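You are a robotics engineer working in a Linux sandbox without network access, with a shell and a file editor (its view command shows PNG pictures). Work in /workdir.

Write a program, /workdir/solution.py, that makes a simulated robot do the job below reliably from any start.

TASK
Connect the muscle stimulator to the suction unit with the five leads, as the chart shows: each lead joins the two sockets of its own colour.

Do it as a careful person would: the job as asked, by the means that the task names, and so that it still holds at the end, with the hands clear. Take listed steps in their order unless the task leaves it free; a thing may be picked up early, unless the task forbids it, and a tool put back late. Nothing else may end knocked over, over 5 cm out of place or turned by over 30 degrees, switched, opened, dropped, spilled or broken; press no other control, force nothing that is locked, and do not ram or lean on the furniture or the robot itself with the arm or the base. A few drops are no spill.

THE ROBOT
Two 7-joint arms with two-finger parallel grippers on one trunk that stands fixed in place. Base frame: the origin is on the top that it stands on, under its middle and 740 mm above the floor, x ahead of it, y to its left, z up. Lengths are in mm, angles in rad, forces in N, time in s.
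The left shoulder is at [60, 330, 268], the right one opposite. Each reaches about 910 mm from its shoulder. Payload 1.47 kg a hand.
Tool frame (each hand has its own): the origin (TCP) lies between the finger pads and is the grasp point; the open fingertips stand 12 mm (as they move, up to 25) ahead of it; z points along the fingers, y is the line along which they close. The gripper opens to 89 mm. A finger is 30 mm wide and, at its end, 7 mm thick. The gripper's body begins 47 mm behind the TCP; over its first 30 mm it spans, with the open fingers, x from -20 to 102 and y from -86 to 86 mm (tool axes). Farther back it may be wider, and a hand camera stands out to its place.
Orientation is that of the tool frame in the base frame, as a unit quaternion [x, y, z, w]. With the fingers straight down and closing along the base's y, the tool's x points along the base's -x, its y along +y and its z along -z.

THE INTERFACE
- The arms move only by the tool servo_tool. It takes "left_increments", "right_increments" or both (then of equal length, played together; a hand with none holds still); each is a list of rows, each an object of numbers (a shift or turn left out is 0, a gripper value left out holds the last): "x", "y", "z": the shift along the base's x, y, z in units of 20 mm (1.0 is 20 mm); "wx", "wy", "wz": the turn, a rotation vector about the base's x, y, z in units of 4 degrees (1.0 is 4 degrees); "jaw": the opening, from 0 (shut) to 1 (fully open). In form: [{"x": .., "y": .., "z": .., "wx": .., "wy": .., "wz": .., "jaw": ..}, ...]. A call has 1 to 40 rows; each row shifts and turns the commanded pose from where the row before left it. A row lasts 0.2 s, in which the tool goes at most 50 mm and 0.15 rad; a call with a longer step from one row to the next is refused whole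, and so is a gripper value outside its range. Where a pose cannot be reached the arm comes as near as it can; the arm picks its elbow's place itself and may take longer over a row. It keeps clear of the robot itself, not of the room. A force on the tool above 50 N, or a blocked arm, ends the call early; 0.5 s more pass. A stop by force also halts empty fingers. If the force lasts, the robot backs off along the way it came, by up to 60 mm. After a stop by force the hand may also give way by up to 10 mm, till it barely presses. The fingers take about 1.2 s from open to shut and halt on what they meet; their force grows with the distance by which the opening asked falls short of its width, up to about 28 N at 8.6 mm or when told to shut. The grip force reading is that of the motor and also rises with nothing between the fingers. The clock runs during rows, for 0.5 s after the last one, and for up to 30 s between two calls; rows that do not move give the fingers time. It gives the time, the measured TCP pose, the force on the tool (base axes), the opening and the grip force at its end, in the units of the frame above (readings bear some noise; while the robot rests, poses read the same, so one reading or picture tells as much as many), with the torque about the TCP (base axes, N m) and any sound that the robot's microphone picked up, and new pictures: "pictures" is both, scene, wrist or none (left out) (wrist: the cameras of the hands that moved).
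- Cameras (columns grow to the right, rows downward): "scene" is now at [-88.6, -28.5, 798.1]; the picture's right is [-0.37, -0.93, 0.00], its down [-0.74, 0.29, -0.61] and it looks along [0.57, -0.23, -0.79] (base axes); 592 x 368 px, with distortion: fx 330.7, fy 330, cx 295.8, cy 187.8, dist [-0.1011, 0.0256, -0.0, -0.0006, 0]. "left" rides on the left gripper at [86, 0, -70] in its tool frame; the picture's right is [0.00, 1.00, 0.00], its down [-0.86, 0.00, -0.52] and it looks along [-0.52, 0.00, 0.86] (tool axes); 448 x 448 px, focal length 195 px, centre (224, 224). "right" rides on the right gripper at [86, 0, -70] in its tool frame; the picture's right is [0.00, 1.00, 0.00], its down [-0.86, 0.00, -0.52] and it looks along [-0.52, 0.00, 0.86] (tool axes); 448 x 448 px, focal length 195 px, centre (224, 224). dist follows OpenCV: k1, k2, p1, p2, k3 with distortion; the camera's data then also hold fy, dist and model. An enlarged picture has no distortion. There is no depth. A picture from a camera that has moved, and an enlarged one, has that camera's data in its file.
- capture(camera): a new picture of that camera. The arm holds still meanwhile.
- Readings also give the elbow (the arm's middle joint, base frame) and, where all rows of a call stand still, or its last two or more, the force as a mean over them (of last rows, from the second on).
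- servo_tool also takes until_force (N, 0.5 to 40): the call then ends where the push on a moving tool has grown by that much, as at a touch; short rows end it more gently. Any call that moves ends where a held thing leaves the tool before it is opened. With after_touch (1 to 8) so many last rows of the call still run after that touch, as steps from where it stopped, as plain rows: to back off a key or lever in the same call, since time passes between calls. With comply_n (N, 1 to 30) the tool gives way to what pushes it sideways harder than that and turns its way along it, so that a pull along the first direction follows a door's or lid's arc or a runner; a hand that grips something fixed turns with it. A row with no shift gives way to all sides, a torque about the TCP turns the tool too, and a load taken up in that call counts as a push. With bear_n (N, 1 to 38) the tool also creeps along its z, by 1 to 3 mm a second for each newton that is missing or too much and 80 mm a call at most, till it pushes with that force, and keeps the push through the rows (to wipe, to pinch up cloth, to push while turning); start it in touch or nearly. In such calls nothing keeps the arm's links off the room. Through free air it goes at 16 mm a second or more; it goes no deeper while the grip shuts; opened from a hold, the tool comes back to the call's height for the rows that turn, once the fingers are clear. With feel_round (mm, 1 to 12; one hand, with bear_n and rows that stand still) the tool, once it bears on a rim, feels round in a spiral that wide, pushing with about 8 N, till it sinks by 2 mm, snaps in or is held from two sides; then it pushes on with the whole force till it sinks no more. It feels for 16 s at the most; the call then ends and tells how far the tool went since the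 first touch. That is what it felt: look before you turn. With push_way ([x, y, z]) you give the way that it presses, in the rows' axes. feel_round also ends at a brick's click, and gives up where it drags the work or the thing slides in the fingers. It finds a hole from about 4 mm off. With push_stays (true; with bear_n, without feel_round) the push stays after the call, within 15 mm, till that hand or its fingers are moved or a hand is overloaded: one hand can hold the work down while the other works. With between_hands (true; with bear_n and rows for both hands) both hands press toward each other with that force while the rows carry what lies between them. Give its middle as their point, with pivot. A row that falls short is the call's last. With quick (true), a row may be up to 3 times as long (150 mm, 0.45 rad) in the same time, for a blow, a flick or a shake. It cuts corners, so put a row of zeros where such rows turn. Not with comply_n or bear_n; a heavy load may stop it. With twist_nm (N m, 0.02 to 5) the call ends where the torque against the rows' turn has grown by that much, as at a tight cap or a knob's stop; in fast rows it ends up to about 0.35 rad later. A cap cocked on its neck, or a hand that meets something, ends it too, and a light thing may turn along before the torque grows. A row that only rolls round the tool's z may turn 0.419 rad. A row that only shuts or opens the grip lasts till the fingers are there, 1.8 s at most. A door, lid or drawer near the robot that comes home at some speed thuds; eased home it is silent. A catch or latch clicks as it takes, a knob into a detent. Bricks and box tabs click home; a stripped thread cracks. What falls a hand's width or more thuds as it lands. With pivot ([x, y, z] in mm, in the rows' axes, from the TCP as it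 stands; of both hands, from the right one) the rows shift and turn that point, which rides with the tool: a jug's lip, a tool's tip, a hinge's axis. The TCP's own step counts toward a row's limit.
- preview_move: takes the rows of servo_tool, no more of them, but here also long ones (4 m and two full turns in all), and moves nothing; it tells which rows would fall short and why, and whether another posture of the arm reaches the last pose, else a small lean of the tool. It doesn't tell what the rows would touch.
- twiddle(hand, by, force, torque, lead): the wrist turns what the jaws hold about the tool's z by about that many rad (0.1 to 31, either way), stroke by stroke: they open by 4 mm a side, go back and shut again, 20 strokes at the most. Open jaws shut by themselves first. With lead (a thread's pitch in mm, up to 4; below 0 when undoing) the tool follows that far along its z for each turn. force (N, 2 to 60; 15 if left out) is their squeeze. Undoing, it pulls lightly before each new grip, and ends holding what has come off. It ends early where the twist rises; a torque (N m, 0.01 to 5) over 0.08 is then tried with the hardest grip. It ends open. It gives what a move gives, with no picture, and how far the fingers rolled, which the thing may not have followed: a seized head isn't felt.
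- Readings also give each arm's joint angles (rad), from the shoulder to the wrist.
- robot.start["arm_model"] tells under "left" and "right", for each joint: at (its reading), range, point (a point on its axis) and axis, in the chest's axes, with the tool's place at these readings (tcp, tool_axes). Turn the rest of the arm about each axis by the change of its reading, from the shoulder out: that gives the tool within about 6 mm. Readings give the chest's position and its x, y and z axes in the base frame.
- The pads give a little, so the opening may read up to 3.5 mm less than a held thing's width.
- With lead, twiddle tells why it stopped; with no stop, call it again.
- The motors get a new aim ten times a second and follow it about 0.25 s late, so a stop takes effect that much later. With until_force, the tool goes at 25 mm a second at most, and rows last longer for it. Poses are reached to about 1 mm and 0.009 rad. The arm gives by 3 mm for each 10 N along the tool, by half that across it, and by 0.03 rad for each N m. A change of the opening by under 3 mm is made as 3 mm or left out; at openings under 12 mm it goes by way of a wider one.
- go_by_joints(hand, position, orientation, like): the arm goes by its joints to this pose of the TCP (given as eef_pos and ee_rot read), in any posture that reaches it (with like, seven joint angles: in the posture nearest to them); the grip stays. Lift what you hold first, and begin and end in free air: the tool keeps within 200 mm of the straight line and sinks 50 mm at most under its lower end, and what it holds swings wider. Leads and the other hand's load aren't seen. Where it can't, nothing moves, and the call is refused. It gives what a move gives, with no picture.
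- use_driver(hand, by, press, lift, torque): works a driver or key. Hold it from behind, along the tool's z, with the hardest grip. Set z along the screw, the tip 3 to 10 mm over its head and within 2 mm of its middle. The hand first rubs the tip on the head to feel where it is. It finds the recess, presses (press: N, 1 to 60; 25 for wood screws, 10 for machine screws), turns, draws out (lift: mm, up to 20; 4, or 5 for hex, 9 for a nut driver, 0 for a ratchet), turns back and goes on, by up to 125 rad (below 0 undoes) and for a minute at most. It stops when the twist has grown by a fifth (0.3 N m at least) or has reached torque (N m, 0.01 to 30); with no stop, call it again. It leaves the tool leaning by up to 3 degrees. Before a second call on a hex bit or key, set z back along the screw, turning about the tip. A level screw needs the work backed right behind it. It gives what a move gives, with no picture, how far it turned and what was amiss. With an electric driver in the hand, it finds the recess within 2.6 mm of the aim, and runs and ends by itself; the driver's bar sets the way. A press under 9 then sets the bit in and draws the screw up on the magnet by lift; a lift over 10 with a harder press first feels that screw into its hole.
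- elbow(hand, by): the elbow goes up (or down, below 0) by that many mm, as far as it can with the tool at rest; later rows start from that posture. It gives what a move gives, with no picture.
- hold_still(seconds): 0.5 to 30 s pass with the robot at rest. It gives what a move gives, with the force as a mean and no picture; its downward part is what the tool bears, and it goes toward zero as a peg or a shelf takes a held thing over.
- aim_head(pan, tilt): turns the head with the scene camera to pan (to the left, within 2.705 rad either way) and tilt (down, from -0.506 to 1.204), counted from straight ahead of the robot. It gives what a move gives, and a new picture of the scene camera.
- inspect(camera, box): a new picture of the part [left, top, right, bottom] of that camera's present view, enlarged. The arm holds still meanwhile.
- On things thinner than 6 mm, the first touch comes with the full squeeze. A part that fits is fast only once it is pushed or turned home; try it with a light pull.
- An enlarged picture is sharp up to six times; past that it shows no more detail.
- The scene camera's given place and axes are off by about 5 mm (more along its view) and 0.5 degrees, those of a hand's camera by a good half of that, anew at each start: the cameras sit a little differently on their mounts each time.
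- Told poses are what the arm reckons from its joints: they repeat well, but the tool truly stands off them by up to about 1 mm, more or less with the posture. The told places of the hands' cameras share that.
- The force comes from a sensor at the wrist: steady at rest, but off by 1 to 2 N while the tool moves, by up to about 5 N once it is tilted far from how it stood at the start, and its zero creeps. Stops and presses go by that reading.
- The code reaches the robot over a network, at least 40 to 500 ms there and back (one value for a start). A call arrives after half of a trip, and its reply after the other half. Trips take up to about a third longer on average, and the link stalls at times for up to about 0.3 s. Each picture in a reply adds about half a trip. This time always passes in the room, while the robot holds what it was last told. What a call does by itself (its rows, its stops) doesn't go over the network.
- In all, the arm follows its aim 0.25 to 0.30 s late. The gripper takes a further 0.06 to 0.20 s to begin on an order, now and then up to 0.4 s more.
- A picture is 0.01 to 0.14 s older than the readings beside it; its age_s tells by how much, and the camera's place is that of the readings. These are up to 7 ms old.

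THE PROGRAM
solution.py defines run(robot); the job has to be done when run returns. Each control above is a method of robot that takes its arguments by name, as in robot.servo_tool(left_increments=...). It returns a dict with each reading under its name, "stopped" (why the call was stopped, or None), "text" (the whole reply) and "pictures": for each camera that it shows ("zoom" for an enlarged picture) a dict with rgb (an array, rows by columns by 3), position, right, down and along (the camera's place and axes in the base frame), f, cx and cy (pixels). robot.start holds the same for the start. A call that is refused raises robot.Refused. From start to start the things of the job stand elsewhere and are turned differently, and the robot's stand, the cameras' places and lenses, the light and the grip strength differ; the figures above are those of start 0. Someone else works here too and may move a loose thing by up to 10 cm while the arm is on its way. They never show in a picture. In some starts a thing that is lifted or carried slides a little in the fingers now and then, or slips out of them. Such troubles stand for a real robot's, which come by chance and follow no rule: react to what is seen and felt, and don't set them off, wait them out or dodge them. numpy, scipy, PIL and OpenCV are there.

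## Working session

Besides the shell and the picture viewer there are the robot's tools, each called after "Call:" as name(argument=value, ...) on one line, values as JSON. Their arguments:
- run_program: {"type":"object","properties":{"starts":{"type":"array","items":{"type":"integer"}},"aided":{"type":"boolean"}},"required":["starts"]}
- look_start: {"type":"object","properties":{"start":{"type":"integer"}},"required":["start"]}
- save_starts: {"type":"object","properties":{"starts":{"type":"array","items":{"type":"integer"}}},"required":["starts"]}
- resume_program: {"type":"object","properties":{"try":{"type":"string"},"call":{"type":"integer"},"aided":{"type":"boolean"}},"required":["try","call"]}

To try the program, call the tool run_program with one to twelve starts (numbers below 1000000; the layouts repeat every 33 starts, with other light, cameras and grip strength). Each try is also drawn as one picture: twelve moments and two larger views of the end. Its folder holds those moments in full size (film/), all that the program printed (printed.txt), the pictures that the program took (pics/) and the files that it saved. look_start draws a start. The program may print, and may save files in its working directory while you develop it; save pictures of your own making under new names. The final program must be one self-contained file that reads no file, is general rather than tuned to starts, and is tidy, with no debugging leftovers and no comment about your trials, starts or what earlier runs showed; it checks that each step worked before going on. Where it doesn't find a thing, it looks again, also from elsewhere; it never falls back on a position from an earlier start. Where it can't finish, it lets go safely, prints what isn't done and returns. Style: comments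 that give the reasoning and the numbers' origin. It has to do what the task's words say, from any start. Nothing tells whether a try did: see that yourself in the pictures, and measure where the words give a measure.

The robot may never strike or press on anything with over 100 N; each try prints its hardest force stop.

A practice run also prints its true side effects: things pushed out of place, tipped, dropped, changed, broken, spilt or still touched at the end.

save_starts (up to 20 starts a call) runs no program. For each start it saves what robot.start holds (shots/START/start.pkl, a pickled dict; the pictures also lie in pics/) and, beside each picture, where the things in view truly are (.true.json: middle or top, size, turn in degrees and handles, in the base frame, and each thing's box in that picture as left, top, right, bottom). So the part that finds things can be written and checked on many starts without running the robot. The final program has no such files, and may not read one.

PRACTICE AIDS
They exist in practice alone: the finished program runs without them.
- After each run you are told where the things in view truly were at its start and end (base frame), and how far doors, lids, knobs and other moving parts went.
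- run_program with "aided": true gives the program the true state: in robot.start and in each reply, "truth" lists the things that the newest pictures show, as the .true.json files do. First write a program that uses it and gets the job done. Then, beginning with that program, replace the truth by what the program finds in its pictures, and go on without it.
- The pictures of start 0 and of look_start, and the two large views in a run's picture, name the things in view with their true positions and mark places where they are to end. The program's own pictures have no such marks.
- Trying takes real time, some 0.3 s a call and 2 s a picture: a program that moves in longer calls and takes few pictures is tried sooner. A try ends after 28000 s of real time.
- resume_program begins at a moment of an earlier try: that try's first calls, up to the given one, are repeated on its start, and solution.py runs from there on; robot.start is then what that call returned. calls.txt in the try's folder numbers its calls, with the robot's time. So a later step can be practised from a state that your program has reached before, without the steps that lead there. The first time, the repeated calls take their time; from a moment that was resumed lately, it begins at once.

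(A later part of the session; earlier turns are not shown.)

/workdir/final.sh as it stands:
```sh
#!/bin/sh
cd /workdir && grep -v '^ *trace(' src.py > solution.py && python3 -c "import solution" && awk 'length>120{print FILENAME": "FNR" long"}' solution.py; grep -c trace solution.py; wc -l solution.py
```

```bash
cd /workdir && ./final.sh && wc -l solution.py && grep -c trace solution.py; sed -n 1,400p solution.py
```

```text
0
1128 solution.py
1128 solution.py
0
"""Connects the muscle stimulator to the suction unit: each of the five leads joins the two sockets of its colour.

The right hand finds the socket panels and the plugs with its camera, by fitting their outlines to the colour edges
in its pictures. It pinches a plug from above, lines it up with its socket in one close picture that shows both, and
pushes it in until it snaps. A unit slides more easily than a plug goes in, so the left hand holds it down meanwhile.
A plug counts as home when it was heard to snap and is then seen in its socket.

Lengths are in mm, angles in rad and forces in N, in the base frame unless said otherwise.
"""
from typing import NamedTuple

import cv2
import numpy as np
from scipy.ndimage import map_coordinates
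from scipy.optimize import minimize
from scipy.spatial.transform import Rotation

UP = np.array([0.0, 0.0, 1.0])
DEG = np.pi / 180
COLOURS = ("red", "yellow", "green", "blue", "black")
BLACK = COLOURS.index("black")

# Sizes of the equipment, measured in pictures. The leads lie on a board, in front of the two units.
BOARD_Z = 10.0
UNIT_WIDTH, UNIT_DEPTH, UNIT_TOP = 240.0, 110.0, 95.0
KNOBS_FROM, KNOBS_TO, KNOB_TOP = 44.0, 76.0, 107.0  # the strip of a unit's top that has knobs, from its front
SOCKET_Z, SOCKET_PITCH = 50.0, 44.1
DISC_R, RING_R = 12.0, 3.9  # a socket's coloured disc, and the metal ring round its hole
BODY_R, BODY_HALF, PIN, BOOT = 7.0, 14.0, 9.0, 10.0  # a plug: its body, the pin ahead, the cable's boot behind
CABLE_R = 2.0

# The arms, from robot.start["arm_model"]: the forearm ends in a crank that meets the tool's axis behind the TCP.
UPPER_ARM, FOREARM, CRANK, HAND = 298.0, 351.0, 76.0, 247.0

# The grippers, from the robot's description. Nearly shut fingers stand at their longest.
FINGERS_DOWN = np.diag([-1.0, 1.0, -1.0])
FINGER_TIP, FINGER_HALF, FINGER_THICK = 25.0, 15.5, 7.0
JAW_FULL = 89.0
JAW_PLUG = 18.5  # 2 mm to spare on each side, and the fingers still fit between plugs that lie side by side
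JAW_CABLE = 12.5  # the narrowest opening that the jaws reach without first going wider

CARRY_Z = 70.0  # a carried plug passes over the leads that are already plugged in
HOLD_FORCE = 32.0  # adds enough friction to keep a unit in place against the push of a plug
PUSH_LIMIT = 36.0  # push fits take up to about 35 N
FIRM_PUSH = 16.0  # a plug that doesn't snap and never resists this much is not in the hole


class Trouble(Exception):
    """A step did not work out."""


def normed(vector):
    return np.asarray(vector, float) / np.linalg.norm(vector)


def level(heading):
    return np.array([np.cos(heading), np.sin(heading), 0.0])


def wrap(heading):
    """Headings run from -40 to 320 degrees, so that no turn between two of them crosses the right wrist's stop."""
    return (heading + 40 * DEG) % (2 * np.pi) - 40 * DEG


def both_ways(limit, step):
    """The angles up to so many degrees either way, the smallest first."""
    return [0.0] + [sign * angle * DEG for angle in range(step, limit + 1, step) for sign in (1, -1)]


def climb(score, start, steps):
    """The local maximum of score near start, and its value. steps gives the scale of each parameter."""
    start, steps = np.asarray(start, float), np.asarray(steps, float)
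    simplex = np.vstack([np.zeros(len(start)), np.eye(len(start))])
    best = minimize(lambda k: -score(start + k * steps), simplex[0], method="Nelder-Mead",
                    options=dict(initial_simplex=simplex, xatol=0.02, fatol=1e-4))
    return start + best.x * steps, -best.fun


# ---------------------------------------------------------------------------------------------------------- the arms

class Pose(NamedTuple):
    """A pose of the tool, counted from fingers straight down.

    heading is the way that a held plug points; the camera trails behind it. tilt leans the hand back from that
    direction and roll leans it sideways, round it. Plugs are round, so roll is free to be used for reach and room.
    """
    p: np.ndarray
    heading: float
    tilt: float = 0.0
    roll: float = 0.0

    @property
    def R(self):
        return Rotation.from_euler("ZXY", [self.heading, self.roll, -self.tilt]).as_matrix() @ FINGERS_DOWN

    def at(self, points):
        """Where points of the tool frame lie."""
        return self.p + np.asarray(points, float) @ self.R.T

    def moved(self, shift):
        return self._replace(p=self.p + shift)

    def backed(self, distance):
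        return self.moved(-distance * self.R[:, 2])

    def placing(self, point, where):
        """This pose, shifted so that a point of the tool frame comes to lie at where."""
        return self.moved(where - self.at(point))


def between(start, goal):
    """The shift and the rotation vector that lead from one pose to another, as one 6-vector."""
    return np.r_[goal.p - start.p, Rotation.from_matrix(goal.R @ start.R.T).as_rotvec()]


def row(twist):
    """Such a 6-vector as a row of servo_tool, whose units are 20 mm and 4 degrees."""
    return dict(zip(("x", "y", "z", "wx", "wy", "wz"), (twist / np.repeat([20, 4 * DEG], 3)).tolist()))


class Arm:
    """One arm, with its latest readings. posture is the set of joint angles that it should keep near."""

    def __init__(self, robot, side, shoulder, posture):
        self.robot, self.side, self.reply = robot, side, robot.start
        self.shoulder, self.posture = np.array(shoulder, float), posture
        self.snapped = False  # whether a snap was heard since this was last cleared

    @property
    def pose(self):
        R = Rotation.from_quat(self.reply[self.side + "_ee_rot"]).as_matrix()
        heading, roll, pitch = Rotation.from_matrix(R @ FINGERS_DOWN).as_euler("ZXY")
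        return Pose(np.array(self.reply[self.side + "_eef_pos"], float), wrap(heading), -pitch, roll)

    @property
    def force(self):
        return np.array(self.reply[self.side + "_contact_force"], float)

    @property
    def width(self):
        return self.reply[self.side + "_width"]

    def wrist(self, pose):
        """The way from the shoulder to the forearm's end, and the crank's direction, both in tool axes.

        The crank swings round the tool's axis to point away from the shoulder, as far as the last joint lets it.
        """
        out = (pose.p - self.shoulder) @ pose.R - [0, 0, HAND]
        crank = -level(max(wrap(np.arctan2(-out[1], -out[0])), 9 * DEG))
        return out - CRANK * crank, crank

    def reaches(self, pose):
        wrist, crank = self.wrist(pose)
        span = np.linalg.norm(wrist)
        if not 172 < span < 622:  # the elbow is neither folded up nor stretched out
            return False
        # A crank that points aside is made up for by swinging the elbow out. That leans the forearm's roll axis by
        # no more than the arm triangle's angle at the wrist and that axis' own 13 degrees; a quarter is kept spare.
        lean = np.arccos((FOREARM ** 2 + span ** 2 - UPPER_ARM ** 2) / (2 * FOREARM * span)) + 13 * DEG
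        return np.arcsin(abs(np.cross(crank, wrist)[2]) / span) < 0.75 * lean

    def within_reach(self, pose):
        """The pose, leaning as little as it takes to reach it."""
        leans = sorted(((t, r) for t in both_ways(35, 5) for r in both_ways(35, 5)), key=lambda a: np.hypot(*a))
        for tilt, roll in leans:
            leaning = pose._replace(tilt=pose.tilt + tilt, roll=pose.roll + roll)
            if self.reaches(leaning):
                return leaning
        raise Trouble("a place is out of reach")

    def drawn_in(self, pose):
        """The pose, drawn toward the shoulder if it would bring the arm within 19 mm of its full stretch."""
        wrist = pose.R @ self.wrist(pose)[0]
        return pose.moved(min((UPPER_ARM + FOREARM - 19) / np.linalg.norm(wrist) - 1, 0) * wrist)

    def play(self, rows, **options):
        """Runs the rows, 40 to a call, and tells whether they ran without a stop."""
        for first in range(0, len(rows), 40):
            self.reply = self.robot.servo_tool(**{self.side + "_increments": rows[first:first + 40]}, **options)
            self.snapped |= "snap" in (self.reply.get("heard") or "")
            if self.reply["stopped"]:
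                return False
        return True

    def move(self, *goals, step=35.0, jaw=None, **options):
        """Moves straight from goal to goal and tells whether that ran without a stop.

        A row goes step mm and 0.13 rad at most, within the limits of 50 mm and 0.15 rad; a last one lets it settle.
        """
        rows, at = [], self.pose
        for goal in goals:
            a, b = np.r_[at.p, at[1:]], np.r_[goal.p, wrap(goal.heading), goal[2:]]
            count = int(np.ceil(max(np.linalg.norm(b[:3] - a[:3]) / step, np.abs(b[3:] - a[3:]).sum() / 0.13, 1)))
            for k in np.linspace(a, b, count + 1)[1:]:
                to = self.drawn_in(Pose(k[:3], *k[3:]))
                rows.append(row(between(at, to)))
                at = to
        if jaw is not None:
            rows[0]["jaw"] = jaw / JAW_FULL
        return self.play(rows + [{}], **options)

    def go(self, *goals, tolerance=6.0, **options):
        """Like move, but the arm has to arrive: it corrects its pose while the fingers are over tolerance off."""
        marks = [[0, 0, 20], [20, 0, 0]]
        for _ in range(3):
            if not self.move(*goals, **options):
                raise Trouble(f"the {self.side} arm was stopped on its way")
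            goals = goals[-1:]
            off = np.linalg.norm(self.pose.at(marks) - self.drawn_in(goals[0]).at(marks), axis=1).max()
            if off < tolerance:
                return
        if off > 6:
            raise Trouble(f"the {self.side} arm does not get to its place")

    def swing(self, pose):
        """Goes to a pose in free air by the joints, which also undoes the elbow's drift over many rows.

        Where the joints find no way, it goes straight and asks for the posture once more from there.
        """
        for _ in range(2):
            try:
                self.reply = self.robot.go_by_joints(hand=self.side, position=pose.p.tolist(), like=self.posture,
                                                     orientation=Rotation.from_matrix(pose.R).as_quat().tolist())
                self.play([{}])
                return
            except self.robot.Refused:
                self.go(pose)

    def rise(self, height, jaw=None):
        self.move(self.pose.moved(max(height - self.pose.p[2], 0) * UP), jaw=jaw)

    def grip(self, opening):
        self.play([{"jaw": opening / JAW_FULL}, {}])


def fingertips(pose, opening):
    """The four outer corners of the two fingertips."""
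    half = opening / 2 + FINGER_THICK
    return pose.at([(x, y, FINGER_TIP) for x in (-FINGER_HALF, FINGER_HALF) for y in (-half, half)])


def gripper_points(opening):
    """Points along the gripper's outer edges in the tool frame, from its description and from pictures of it."""
    h = opening / 2
    lines = []
    for y in (h, h + FINGER_THICK):  # a finger's pad
        lines.append(((-16, y, FINGER_TIP), (16, y, FINGER_TIP)))
        lines += [((x, y, FINGER_TIP), (x, y, -15)) for x in (-16, 16)]
    lines.append(((-8, h + 14, 18), (8, h + 14, 18)))
    for x in (-8, 8):  # the rib on its back, and the links that carry it
        lines += [((x, h + 14, 18), (x, h + 14, -13)), ((x, h + 17, -15), (x, h + 52, -43)),
                  ((x, h + 52, -43), (x, 53, -75))]
    for x in (-21, 33):  # the body
        lines += [((x, 0, -47), (x, 53, -47)), ((x, 53, -47), (x, 45, -130))]
    lines += [((-56, 0, -82), (-56, 18, -82)), ((76, 20, -60), (112, 20, -64))]  # its bulge in front, the camera
    half = np.vstack([np.linspace(a, b, 9) for a, b in lines])
    return np.vstack([half, half * [1, -1, 1]])


# ------------------------------------------------------------------------------------------------------ the pictures

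class View:
    """A picture, as one map for each lead colour. shift corrects the camera's told place, in the camera's axes.

    An outline is a pair of arrays: points on a thing's edge in space, and the outward direction at each.
    """

    def __init__(self, picture, shift):
        self.axes = np.array([picture["right"], picture["down"], picture["along"]])
        self.eye = np.array(picture["position"]) + shift @ self.axes
        self.f = picture["f"]
        self.centre = np.array([picture["cx"], picture["cy"]]) - 0.5
        r, g, b = np.moveaxis(cv2.GaussianBlur(picture["rgb"].astype(np.float32), (0, 0), 0.7), 2, 0)
        value = np.maximum(np.maximum(r, g), b)
        # A hue counts by how far its channels lead the others, as a share of the brightness, so that shade doesn't
        # matter. The divisors are that share on the leads themselves; up to a quarter of it is put down to colour cast.
        lead = np.array([(r - np.maximum(g, b)) / 0.62, (np.minimum(r, g) - b) / 0.56,
                         (g - np.maximum(r, b)) / 0.38, (b - np.maximum(r, g)) / 0.37]) / (value + 20)
        hues = np.clip(2 * lead - 0.5, 0, 1)
        # Black is darkness without hue, on a log scale: its edges then make the same step in any light.
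        dark = np.maximum(2 * np.log(0.75 * np.percentile(value, 80) / (value + 3)), 0)
        self.maps = np.concatenate([hues, [dark * (1 - hues.max(0))]])

    def project(self, points):
        local = (points - self.eye) @ self.axes.T
        return local[..., :2] / np.maximum(local[..., 2:], 1.0) * self.f + self.centre

    def cast(self, pixels, z):
        """The points at height z that show at these pixels."""
        ray = (np.asarray(pixels, float) - self.centre) / self.f @ self.axes[:2] + self.axes[2]
        return self.eye + ray * (z - self.eye[2]) / np.minimum(ray[..., 2:], -1e-3)

    def pixels_per_mm(self, points):
        return self.f / ((points - self.eye) @ self.axes[2])

    def sample(self, colour, points):
        """How strongly a colour (or one for each point) shows at these points; NaN outside the picture."""
        pixels = self.project(points)
        layer = np.broadcast_to(colour, pixels.shape[:-1])
        return map_coordinates(self.maps, [layer, pixels[..., 1], pixels[..., 0]], order=1, cval=np.nan)

    def match(self, colour, outline, blur=1.0):
        """The share of an outline along which the colour ends within about blur mm: 1 is a perfect match."""
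        points, outward = outline
        step = blur * np.array([0.5, 1.0, 2.0])[:, None, None] * outward
        inside, outside = self.sample(colour, np.array([points - step, points + step]))
        return np.nan_to_num(np.clip(inside - outside, -1, 1)).mean()

    def fit(self, colour, outline, guesses, steps, blurs=(2.5, 1.0)):
        """The parameters k with which outline(k) matches best, refined from the best guess, and that match."""
        best = max(guesses, key=lambda k: self.match(colour, outline(k), blurs[0]))
        for blur in blurs:
            best, score = climb(lambda k: self.match(colour, outline(k), blur), best, blur * np.array(steps))
        return best, score


def finger_outline(pose, opening):
    """The edges of the wide open fingertips that the hand's camera sees against the background."""
    edges = [((14.6, 3, 11.1), (14.6, 7, 11.1), (0.7, 0, 0.7)), ((15, 7.7, 8), (15, 7.7, -4), (0, 1, 0)),
             ((11, 0, 11), (-11, 0, 11), (0, -1, 0)), ((-15, 0.4, 7), (-15, 0.4, -8), (0, -1, 0))]
    points = np.vstack([np.linspace(a, b, 8) for a, b, _ in edges]) + [0, opening / 2, 0]
    outward = np.repeat([normal for _, _, normal in edges], 8, axis=0)
    return (pose.at(np.vstack([points, points * [1, -1, 1]])),
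            np.vstack([outward, outward * [1, -1, 1]]) @ pose.R.T)


def plug_outline(centre, axis, eye):
    """A plug's coloured silhouette from eye: the sides of its body and of its tapering boot, and the body's rims."""
    along = (eye - centre) @ axis
    near = normed(eye - centre - along * axis)
    side = np.cross(axis, near)
    body = np.linspace(2 - BODY_HALF, BODY_HALF - 2, 9)[:, None]
    boot = np.linspace(0.35, 0.95, 4)[:, None]
    arc = np.linspace(-1.1, 1.1, 9)[:, None]
    points, outward = [], []
    for sign in (-1, 1):
        rim = near if sign * along < BODY_HALF else -near  # an end that faces the eye is bounded by its far rim
        points += [body * axis + sign * BODY_R * side,
                   -(BODY_HALF + BOOT * boot) * axis + sign * (4.5 - 1.5 * boot) * side,
                   sign * BODY_HALF * axis + BODY_R * (np.cos(arc) * rim + np.sin(arc) * side)]
        outward += [np.tile(sign * side, (len(body) + len(boot), 1)),
                    np.cos(arc) * sign * axis + np.sin(arc) * side]
    return centre + np.vstack(points), np.vstack(outward)


class Plug(NamedTuple):
    """A plug that lies on the board, with its pin toward heading; also a piece of its cable."""
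    centre: np.ndarray
    heading: float
    score: float = 0.0

    def shifted(self, forward):
        return self._replace(centre=self.centre + forward * level(self.heading))

    def clearance(self, points):
        """How near these points come to its boot, body or pin when they are brought down from above."""
        local = (points - self.centre) @ np.array([level(self.heading), level(self.heading + 90 * DEG), UP]).T
        radius = np.interp(local[:, 0], [-26, -24, -15.5, -15, 15, 15.5, 24, 26],
                           [-9, 2.7, 4.5, BODY_R, BODY_R, 2.5, 2.5, -9])
        return (np.hypot(local[:, 1], local[:, 2].clip(0)) - radius).min()


def follow_cable(view, colour, plug):
    """The cable behind a plug in pieces of 8 mm, as far as it shows while it sinks from the boot to the board."""
    def shows(piece):
        side = level(piece.heading + 90 * DEG)
        points = np.array([piece.shifted(-back).centre for back in (4, 8, 12)]) - sunk * UP
        edges = np.vstack([points + CABLE_R * side, points - CABLE_R * side])
        return view.match(colour, (edges, np.repeat([side, -side], 3, axis=0)))

    end, pieces = plug.shifted(-BODY_HALF - BOOT), []
    for sunk in np.linspace(0.6, BODY_R - CABLE_R, 8):
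        end = max((end._replace(heading=end.heading + turn) for turn in both_ways(30, 2)), key=shows)
        if shows(end) < 0.35:
            break
        end = end.shifted(-8)
        pieces.append(end)
    return pieces


def fit_plug(view, colour, centre, heading):
    """The plug near a guess. A cable that goes on behind it adds to its score, which tells its two ends apart."""
    def outline(k):
        return plug_outline(np.r_[k[:2], centre[2]], level(k[2]), view.eye)

    k, score = view.fit(colour, outline, [np.r_[centre[:2], heading]], [1, 1, 0.05])
    plug = Plug(np.r_[k[:2], centre[2]], wrap(k[2]))
    return plug._replace(score=score + 0.04 * len(follow_cable(view, colour, plug)[:3]))


def find_plugs(view, colour, middle, reach, allowed):
    """The plugs of a colour that lie within reach of middle, at spots that allowed accepts; the best first."""
    # In a plan view with 1.5 mm cells, an opening by 10 mm wipes out the cables and leaves the bodies as blobs.
    x, y = np.meshgrid(*2 * [np.arange(-reach, reach, 1.5)])
    grid = np.dstack([middle[0] + x, middle[1] + y, np.full_like(x, BOARD_Z + BODY_R)])
    plan = np.nan_to_num(view.sample(colour, grid)).astype(np.float32)
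    plan = cv2.morphologyEx(plan, cv2.MORPH_OPEN, cv2.getStructuringElement(cv2.MORPH_ELLIPSE, (7, 7)))
    blobs = cv2.GaussianBlur(plan, (0, 0), 3) - cv2.GaussianBlur(plan, (0, 0), 8)
    plugs = []
    for spot in filter(allowed, grid[(blobs > 0.12) & (blobs >= cv2.dilate(blobs, np.ones((11, 11))))]):
```

```bash
cd /workdir && sed -n 400,780p solution.py
```

```text
    for spot in filter(allowed, grid[(blobs > 0.12) & (blobs >= cv2.dilate(blobs, np.ones((11, 11))))]):
        guesses = [(spot + s * level(a), a) for a in np.arange(0, 360, 15) * DEG for s in (-5, 0, 5)]
        scores = [view.match(colour, plug_outline(c, level(a), view.eye), 2.0) for c, a in guesses]
        if max(scores) > 0.25:
            centre, heading = guesses[np.argmax(scores)]
            plugs += [fit_plug(view, colour, centre, heading + turn) for turn in (0, np.pi)]
    plugs.sort(key=lambda plug: -plug.score)
    least = 0.68 if colour == BLACK else 0.5  # half may be hidden, but a shadow can match that much of a black one
    return [plug for i, plug in enumerate(plugs) if plug.score > least
            and all(np.linalg.norm(plug.centre - better.centre) > 20 for better in plugs[:i])]


class Unit:
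    """One of the two units. place holds x and y of its middle socket and the direction of its row of sockets;
    colours are those of the sockets, from left to right for someone who faces them."""

    SEEN = 0.37  # the least match of the discs in a view from nearby; plugs hide a part of their outlines
    GLIMPSED = 0.18  # the same from afar, where they are only a few pixels high

    def __init__(self, place, colours):
        self.place, self.colours = np.array(place, float), list(colours)
        self.occupied, self.snapped = set(), set()  # the sockets that hold a plug, and those where one snapped

    @property
    def middle(self):
        return np.array([self.place[0], self.place[1], SOCKET_Z])

    @property
    def along(self):
        return level(self.place[2])

    @property
    def heading(self):
        """The heading of a plug that goes in."""
        return self.place[2] + 90 * DEG

    @property
    def inward(self):
        return level(self.heading)

    def at(self, right, depth, z):
        """The point so far right of the middle socket, so far behind the front and at that height."""
        return self.middle + right * self.along + depth * self.inward + (z - SOCKET_Z) * UP

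    def offset(self, colour):
        return (self.colours.index(colour) - 2) * SOCKET_PITCH

    def socket(self, colour):
        return self.at(self.offset(colour), 0, SOCKET_Z)

    def circle(self, degrees):
        """Directions within the front, clockwise from straight up."""
        angles = np.array(degrees) * DEG
        return np.outer(np.sin(angles), self.along) + np.outer(np.cos(angles), UP)

    def is_apart_from(self, units):
        return all(np.linalg.norm(self.middle - other.middle) > 100 for other in units)

    def is_home(self, colour):
        return colour in self.snapped & self.occupied

    def fit(self, view):
        """The place near the present one at which the five discs match a view best, and that match."""
        def outline(place):
            trial = Unit(place, self.colours)
            radial = trial.circle(range(0, 360, 15))
            return np.vstack([trial.socket(c) + DISC_R * radial for c in self.colours]), np.tile(radial, (5, 1))

        return view.fit(np.repeat(self.colours, 24), outline, [self.place], [1, 1, 0.01])

    def socket_in(self, view, colour):
        """One socket's place and match in a close view, where its ring and its disc's top show between the fingers."""
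        ring, top = self.circle(range(0, 360, 15)), self.circle(range(-36, 37, 6))
        # The colour lies outside the ring, and the thin ring is sampled at half the distance.
        points, outward = np.vstack([RING_R * ring, DISC_R * top]), np.vstack([-0.5 * ring, top])

        def centre(k):
            return self.at(self.offset(colour) + k[0], k[1], SOCKET_Z)

        guesses = np.mgrid[-6:6:0.5, -6:6:0.5].reshape(2, -1).T
        k, score = view.fit(colour, lambda k: (centre(k) + points, outward), guesses, [0.3, 0.3], [1.0])
        return centre(k), score

    def shows_plug(self, view, colour):
        """Whether the socket's colour fills the place of a plug's body, clear of the disc, in a view from above."""
        points = np.array([self.at(self.offset(colour) + side, -out, SOCKET_Z)
                           for side in range(-4, 5, 2) for out in range(9, 15)])
        return np.mean(view.sample(colour, points) > 0.6) > 0.6

    def clearance(self, points):
        """How near these points come to the case, the knobs or a plug in its socket, each taken as a box."""
        local = np.c_[(points - self.middle) @ np.array([self.along, self.inward]).T, points[:, 2]]
        half = UNIT_WIDTH / 2
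        boxes = [((-half, 0, 0), (half, UNIT_DEPTH, UNIT_TOP)), ((-half, KNOBS_FROM, 0), (half, KNOBS_TO, KNOB_TOP))]
        boxes += [((self.offset(c) - BODY_R, -2 * BODY_HALF - BOOT, SOCKET_Z - BODY_R),
                   (self.offset(c) + BODY_R, 0, SOCKET_Z + BODY_R)) for c in self.occupied]
        return min(np.maximum(low - local, local - high).max(1).min() for low, high in np.array(boxes))


def find_units(view):
    """The units in a view, the best match first.

    Any two disc-sized blobs one pitch apart suggest a row of sockets; it counts if each colour shows in it once.
    """
    blobs = []
    for colour in range(BLACK):
        mask = cv2.morphologyEx((view.maps[colour] > 0.4).astype(np.uint8), cv2.MORPH_CLOSE, np.ones((3, 3)))
        _, _, stats, middles = cv2.connectedComponentsWithStats(mask)
        spots = view.cast(middles[1:], SOCKET_Z)
        sizes = stats[1:, 2:4].max(1) / view.pixels_per_mm(spots) / (2 * DISC_R)
        blobs += [(colour, spot) for spot in spots[(sizes > 0.4) & (sizes < 1.6)]]
    pairs = [(a, b) for first, a in blobs for second, b in blobs if first != second
             and abs(np.linalg.norm(b - a) - SOCKET_PITCH) < 6 and np.cross(b - a, a - view.eye)[2] > 0]
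    found = []
    for left, right in pairs:
        along = normed(right - left)
        for slot in range(4):
            middle = (left + right) / 2 + (1.5 - slot) * SOCKET_PITCH * along
            unit = Unit([middle[0], middle[1], np.arctan2(along[1], along[0])], range(5))
            discs = np.array([unit.socket(i) + 8 * unit.circle(range(0, 360, 45)) for i in range(5)])
            shares = np.array([np.nan_to_num(view.sample(c, discs)).clip(0, 1).mean(1) for c in range(5)])
            unit.colours = shares.argmax(0).tolist()
            if len(set(unit.colours)) == 5 and shares.max(0).min() > 0.15:
                unit.place, score = unit.fit(view)
                found.append((score, unit))
    units = []
    for score, unit in sorted(found, key=lambda item: -item[0]):
        if score > Unit.GLIMPSED and unit.is_apart_from(units):
            units.append(unit)
    return units


# ------------------------------------------------------------------------------------------------- grasps and pushes

class Grip(NamedTuple):
    """How a plug sits in the hand: its centre in the tool frame, and the hand's tilt at which it lies level."""
    centre: np.ndarray
    tilt: float

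    @property
    def axis(self):
        return np.array([-np.cos(self.tilt), 0, np.sin(self.tilt)])

    @property
    def up(self):
        return np.array([-np.sin(self.tilt), 0, -np.cos(self.tilt)])


class Push(NamedTuple):
    """How a push ended: the pin's depth as the hand reckons it, the greatest force, and whether the pin met a wall."""
    depth: float
    force: float
    blocked: bool


def straddle(plug, tilt, roll, bare, opening):
    """The pose with the fingers beside a lying plug, their tips on the board and its body's first bare mm free."""
    pose = Pose(np.zeros(3), wrap(plug.heading), tilt, roll)
    axis, across, tips = level(plug.heading), pose.R[:, 1], fingertips(pose, opening)
    wanted = [BODY_HALF - bare - (tips @ axis).max(), 0, -BODY_R - tips[:, 2].min()]
    return pose.moved(plug.centre + np.linalg.solve([axis, across, UP], wanted))


def bite(pose, plug):
    """The length of the plug's body that the pads hold at its widest."""
    line = plug.centre + np.outer(np.arange(-BODY_HALF, BODY_HALF, 0.5), level(plug.heading))
    x, _, z = ((line - pose.p) @ pose.R).T
    return 0.5 * np.sum((abs(x) < FINGER_HALF) & (z < FINGER_TIP))


def grasp_leans(least_tilt, most_roll, roll_cost):
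    """Pairs of tilt and roll, the most upright first. Roll costs more, as it lifts one finger off the board."""
    pairs = [(tilt * DEG, roll) for tilt in range(least_tilt, 36, 5) for roll in both_ways(most_roll, 2)]
    return sorted(pairs, key=lambda pair: pair[0] + roll_cost * abs(pair[1]))


def places_to_try(unit, misses):
    """Offsets from the aim at which to feel for the hole. The caller adds each miss to misses, as (offset, depth)."""
    yield np.zeros(3)
    # A picture leaves the plug's place open mainly along the line of sight, which slopes at about 45 degrees: a pin
    # that touches late is as much too high. The hole takes a pin that is about half of a 2.5 mm step off.
    guess = -misses[0][1] * UP
    offsets = [z * UP for z in (2.5, -2.5, 5, -5, 7.5, -7.5)] + [side * unit.along for side in (2.5, -2.5)]
    for offset in sorted(offsets, key=lambda offset: np.linalg.norm((offset - guess) * [2.5, 2.5, 1])):
        yield offset
        tried, depths = map(np.array, zip(*misses))
        if np.ptp(depths) > 1:  # where the rounded tip went deeper than elsewhere, it was on the hole's rim
            mouth = np.average(tried, axis=0, weights=(depths - depths.min()) ** 2)
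            if np.linalg.norm(tried - mouth, axis=1).min() > 0.6:
                yield mouth


# ----------------------------------------------------------------------------------------------------------- the job

class Job:
    """What is known of the scene, and the steps of the work."""

    def __init__(self, robot):
        self.robot = robot
        self.setbacks = (Trouble, robot.Refused)
        # Both postures have the elbow up, well clear of the things on the table.
        self.right = Arm(robot, "right", (60, -330, 268), [-0.4, -0.05, 0.0, 1.6, 0.25, 1.7, 1.1])
        self.left = Arm(robot, "left", (60, 330, 268), [-0.1, -0.3, 0.0, 1.5, 0.0, 1.8, -2.3])
        self.first_pose, self.first_view = self.right.pose, View(robot.start["pictures"]["right"], np.zeros(3))
        self.camera_shift = np.zeros(3)
        self.units = []  # from left to right, for someone who faces their sockets
        self.holding = False  # whether the left hand is down at a unit
        self.failed_grasps = []  # fingertip places not to be used again for the plug at hand

    # ---- looking

    def look(self, box):
        return View(self.robot.inspect(camera="right", box=box)["pictures"]["zoom"], self.camera_shift)

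    def look_at(self, point, size):
        """An enlarged view round a point, size of the camera's 448 pixels wide."""
        pose = self.right.pose
        middle = self.first_view.project(self.first_pose.at((point - pose.p) @ pose.R))
        corner = np.clip(np.round(middle - size / 2), 0, 448 - size).astype(int)
        return self.look(np.r_[corner, corner + size].tolist())

    def calibrate(self, unit):
        """Finds how far the camera is off its told place, from where the dark fingers show against the pale unit."""
        guesses = np.mgrid[-8:9:2, -8:9:2, -14:15:2].reshape(3, -1).T  # about three times its stated error
        best = 0
        for distance in (200, 230, 170):
            self.right.go(self.right.within_reach(Pose(unit.at(0, -distance, 200), unit.heading)), jaw=JAW_FULL)
            view = self.look([99, 198, 349, 448])
            points, outward = finger_outline(self.right.pose, self.right.width)
            k, score = view.fit(BLACK, lambda k: (points - k @ view.axes, outward), guesses, [0.6, 0.6, 0.6], (2, 1))
            if score > best:
                shift, best = k, score
            if best > 0.85:
                break
        if best < 0.7:
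            raise Trouble("the fingers are not seen well enough to line up the camera")
        self.camera_shift = shift

    def overview(self, unit, sideways):
        """A view of a unit's sockets and the board before them, from high enough to go from one unit to the other."""
        pose = self.right.within_reach(Pose(unit.at(sideways, -60, 210), unit.heading, 5 * DEG))
        self.right.rise(200, jaw=JAW_PLUG)
        self.right.swing(pose)
        return self.look_at(unit.at(sideways, -105, BOARD_Z), 300)

    def sight_units(self, pose):
        """The units that are seen from a high pose, and at the same place from 100 mm aside.

        The second view rules out the sockets that are printed on the chart, which stand at another height.
        """
        self.right.rise(300)
        self.right.swing(self.right.within_reach(pose))
        units = find_units(self.look([74, 0, 374, 300]))  # the part of the picture above the fingers
        self.right.go(self.right.within_reach(pose.moved(100 * level(pose.heading - 120 * DEG))))
        view = self.look([44, 0, 404, 360])
        fits = [(unit, *unit.fit(view)) for unit in units]
        return [unit for unit, place, score in fits
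                if score > Unit.GLIMPSED and np.linalg.norm(place - unit.place) < 12]

    def survey(self):
        """Finds both units from vantage points spread over the right arm's side, and measures each from nearby."""
        found = []
        for x, y, heading in ((430, -450, 95), (600, -480, 110), (360, -540, 80), (430, -250, 90)):
            for rough in self.sight_units(Pose(np.array([x, y, 400.0]), heading * DEG, 15 * DEG)):
                if not rough.is_apart_from(found):
                    continue
                if not self.camera_shift.any():
                    self.calibrate(rough)
                view = self.overview(rough, 0)
                found += [unit for unit in find_units(view) if unit.colours == rough.colours
                          and not unit.is_apart_from([rough]) and unit.fit(view)[1] > Unit.SEEN][:1]
                if len(found) == 2:
                    return sorted(found, key=lambda unit: unit.middle @ found[0].along)
        raise Trouble("the two socket panels were not found")

    def outward(self, unit):
        """The sign of the way along a unit that leads away from the other one."""
        return -1 if unit is self.units[0] else 1

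    def read_panel(self, unit):
        """Sees anew where a unit stands and which of its sockets hold a plug, and returns that view."""
        for attempt in range(3):
            view = self.overview(unit, 30 * self.outward(unit))
            place, score = unit.fit(view)
            if score > Unit.SEEN:
                unit.place = place
                unit.occupied = {colour for colour in unit.colours if unit.shows_plug(view, colour)}
                return view
            moved = [other for other in find_units(view)
                     if other.colours == unit.colours and other.fit(view)[1] > Unit.SEEN]
            unit.place = (moved[0] if moved and attempt == 0 else self.survey()[self.units.index(unit)]).place
        raise Trouble("a socket panel can't be made out")

    def plugs_in(self, view, colour, middle, reach):
        """The loose plugs of a colour. What shows on the fingers, on a unit or on a plug in its socket is left out."""
        def in_plain_view(spot):
            ray = spot - view.eye
            sight = spot + np.linspace(0, 1, 30)[:, None] * ray * (KNOB_TOP - spot[2]) / ray[2]
            above_fingers = ray @ view.axes[1] < 0.09 * (ray @ view.axes[2])
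            return above_fingers and all(unit.clearance(sight) > 1 for unit in self.units)

        return find_plugs(view, colour, middle, reach, in_plain_view)

    def search(self, view, unit, colour):
        """The loose plug of a colour at this unit's end of its lead, and the view that shows it.

        If the given view doesn't, the hand looks from other places along the board.
        """
        for sideways in (None, 130, -100, -290):
            if sideways is not None:
                view = self.overview(unit, sideways * self.outward(unit))
            plugs = self.plugs_in(view, colour, view.eye, 300)
            if plugs:
                return max(plugs, key=lambda plug: self.outward(unit) * (plug.centre @ unit.along)), view
        raise Trouble(f"no loose {COLOURS[colour]} plug is seen")

    def look_closely(self, plug, unit, colour):
        """Looks at a plug again from 70 mm short of its grasp. Returns the plug, its cable and its neighbours."""
        pose = self.square_grasp(plug, unit, colour, []) or self.loose_grasp(plug, [], [])[0]
        above = pose.backed(70) if pose else self.right.within_reach(Pose(plug.centre + 125 * UP, plug.heading))
        way = [above]
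        if self.right.pose.p[2] > 150:  # the hand makes its turn at 140 or higher, with the fingertips over the knobs
            way.insert(0, self.right.within_reach(above.moved((140 - above.p[2]) * UP)))
        self.right.go(*way, jaw=JAW_PLUG)
        view = self.look_at(plug.shifted(-15).centre, 190)
        near = self.plugs_in(view, colour, plug.centre, 40)
        if not near:
            raise Trouble(f"the {COLOURS[colour]} plug is no longer there")
        others = [other for c in range(5) if c != colour for other in self.plugs_in(view, c, near[0].centre, 50)]
        return near[0], follow_cable(view, colour, near[0]), others

    def grip_in(self, view, colour, grip):
        """How the held plug sits in the fingers according to a view, given how it was meant to sit."""
        pose = self.right.pose
        ray = normed(pose.at(grip.centre) - view.eye) @ pose.R

        def match(k, blur=2.5):  # a shift along the line of sight hardly shows, so it is held near zero
            trial = Grip(grip.centre + k[:3], grip.tilt + k[3])
            outline = plug_outline(pose.at(trial.centre), pose.R @ trial.axis, view.eye)
            return view.match(colour, outline, blur) - 0.01 * (k[:3] @ ray) ** 2

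        slides = np.outer(np.arange(-8, 9), np.cross(ray, [0, 1, 0]))
        k = max((np.r_[slide, dip] for slide in slides for dip in both_ways(30, 6)), key=match)
        for blur in (2.5, 1.0):
            k, score = climb(lambda k: match(k, blur), k, blur * np.array([1, 0.3, 1, 0.05]))
        # Between the pads of an upright hand a level plug reads as dipping by 3.6 degrees; tilt takes that away.
        slide, dip = k[:3], k[3] - np.interp(grip.tilt, [0, 20 * DEG], [3.6 * DEG, 0])
        if not self.has_plug() or score < 0.3 or np.linalg.norm(slide) > BODY_R or abs(dip) > 30 * DEG:
            raise Trouble(f"the {COLOURS[colour]} plug has slipped in the fingers")
        # Within three times this fit's scatter (7 degrees, 1.8 mm) the board that the plug lay on is the better gauge.
        if abs(dip) < 7 * DEG:
            return Grip(grip.centre + slide * (1 if np.linalg.norm(slide[::2]) > 1.8 else [0, 1, 0]), grip.tilt)
        # A plug that lay aslant had one end on the board, which fixes its place along the line of sight.
        slide += ray * (BODY_HALF * np.sin(abs(dip)) - slide @ grip.up) / (ray @ grip.up)
        seen = Grip(grip.centre + slide, grip.tilt + dip)
        # The hand levels it as far as there is room, and otherwise aims the pin's tip; the socket does the rest.
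        held = seen._replace(tilt=np.clip(seen.tilt, 0, 35 * DEG))
        return held._replace(centre=seen.centre + (BODY_HALF + PIN) * (seen.axis - held.axis))

    # ---- planning

    def fits(self, *poses, margin=2.0, opening=JAW_PLUG):
        """Whether the right hand reaches all these poses and keeps clear of the units there."""
        hand = gripper_points(opening)
        return all(self.right.reaches(pose) for pose in poses) and all(
            unit.clearance(pose.at(hand)) > margin for pose in poses for unit in self.units)

    def can_grasp(self, pose, opening, others):
        hand = pose.at(gripper_points(opening))
        return (all(np.linalg.norm(pose.at([0, 0, FINGER_TIP]) - tip) > 6 for tip in self.failed_grasps)
                and all(other.clearance(hand) > 0.3 for other in others)
                and self.fits(pose, pose.moved(20 * UP), pose.backed(70), margin=1.2, opening=opening))

    def seat_pose(self, unit, socket, grip):
        """The pose that puts a plug, so held, fully into the socket, with room to come and go; or None."""
        for roll in both_ways(35, 5):
            pose = Pose(np.zeros(3), unit.heading, grip.tilt, roll)
            pose = pose.placing(grip.centre, socket - BODY_HALF * unit.inward)
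            if self.fits(pose, pose.moved(-35 * unit.inward), pose.backed(45), margin=0.0):
                return pose
        return None
```

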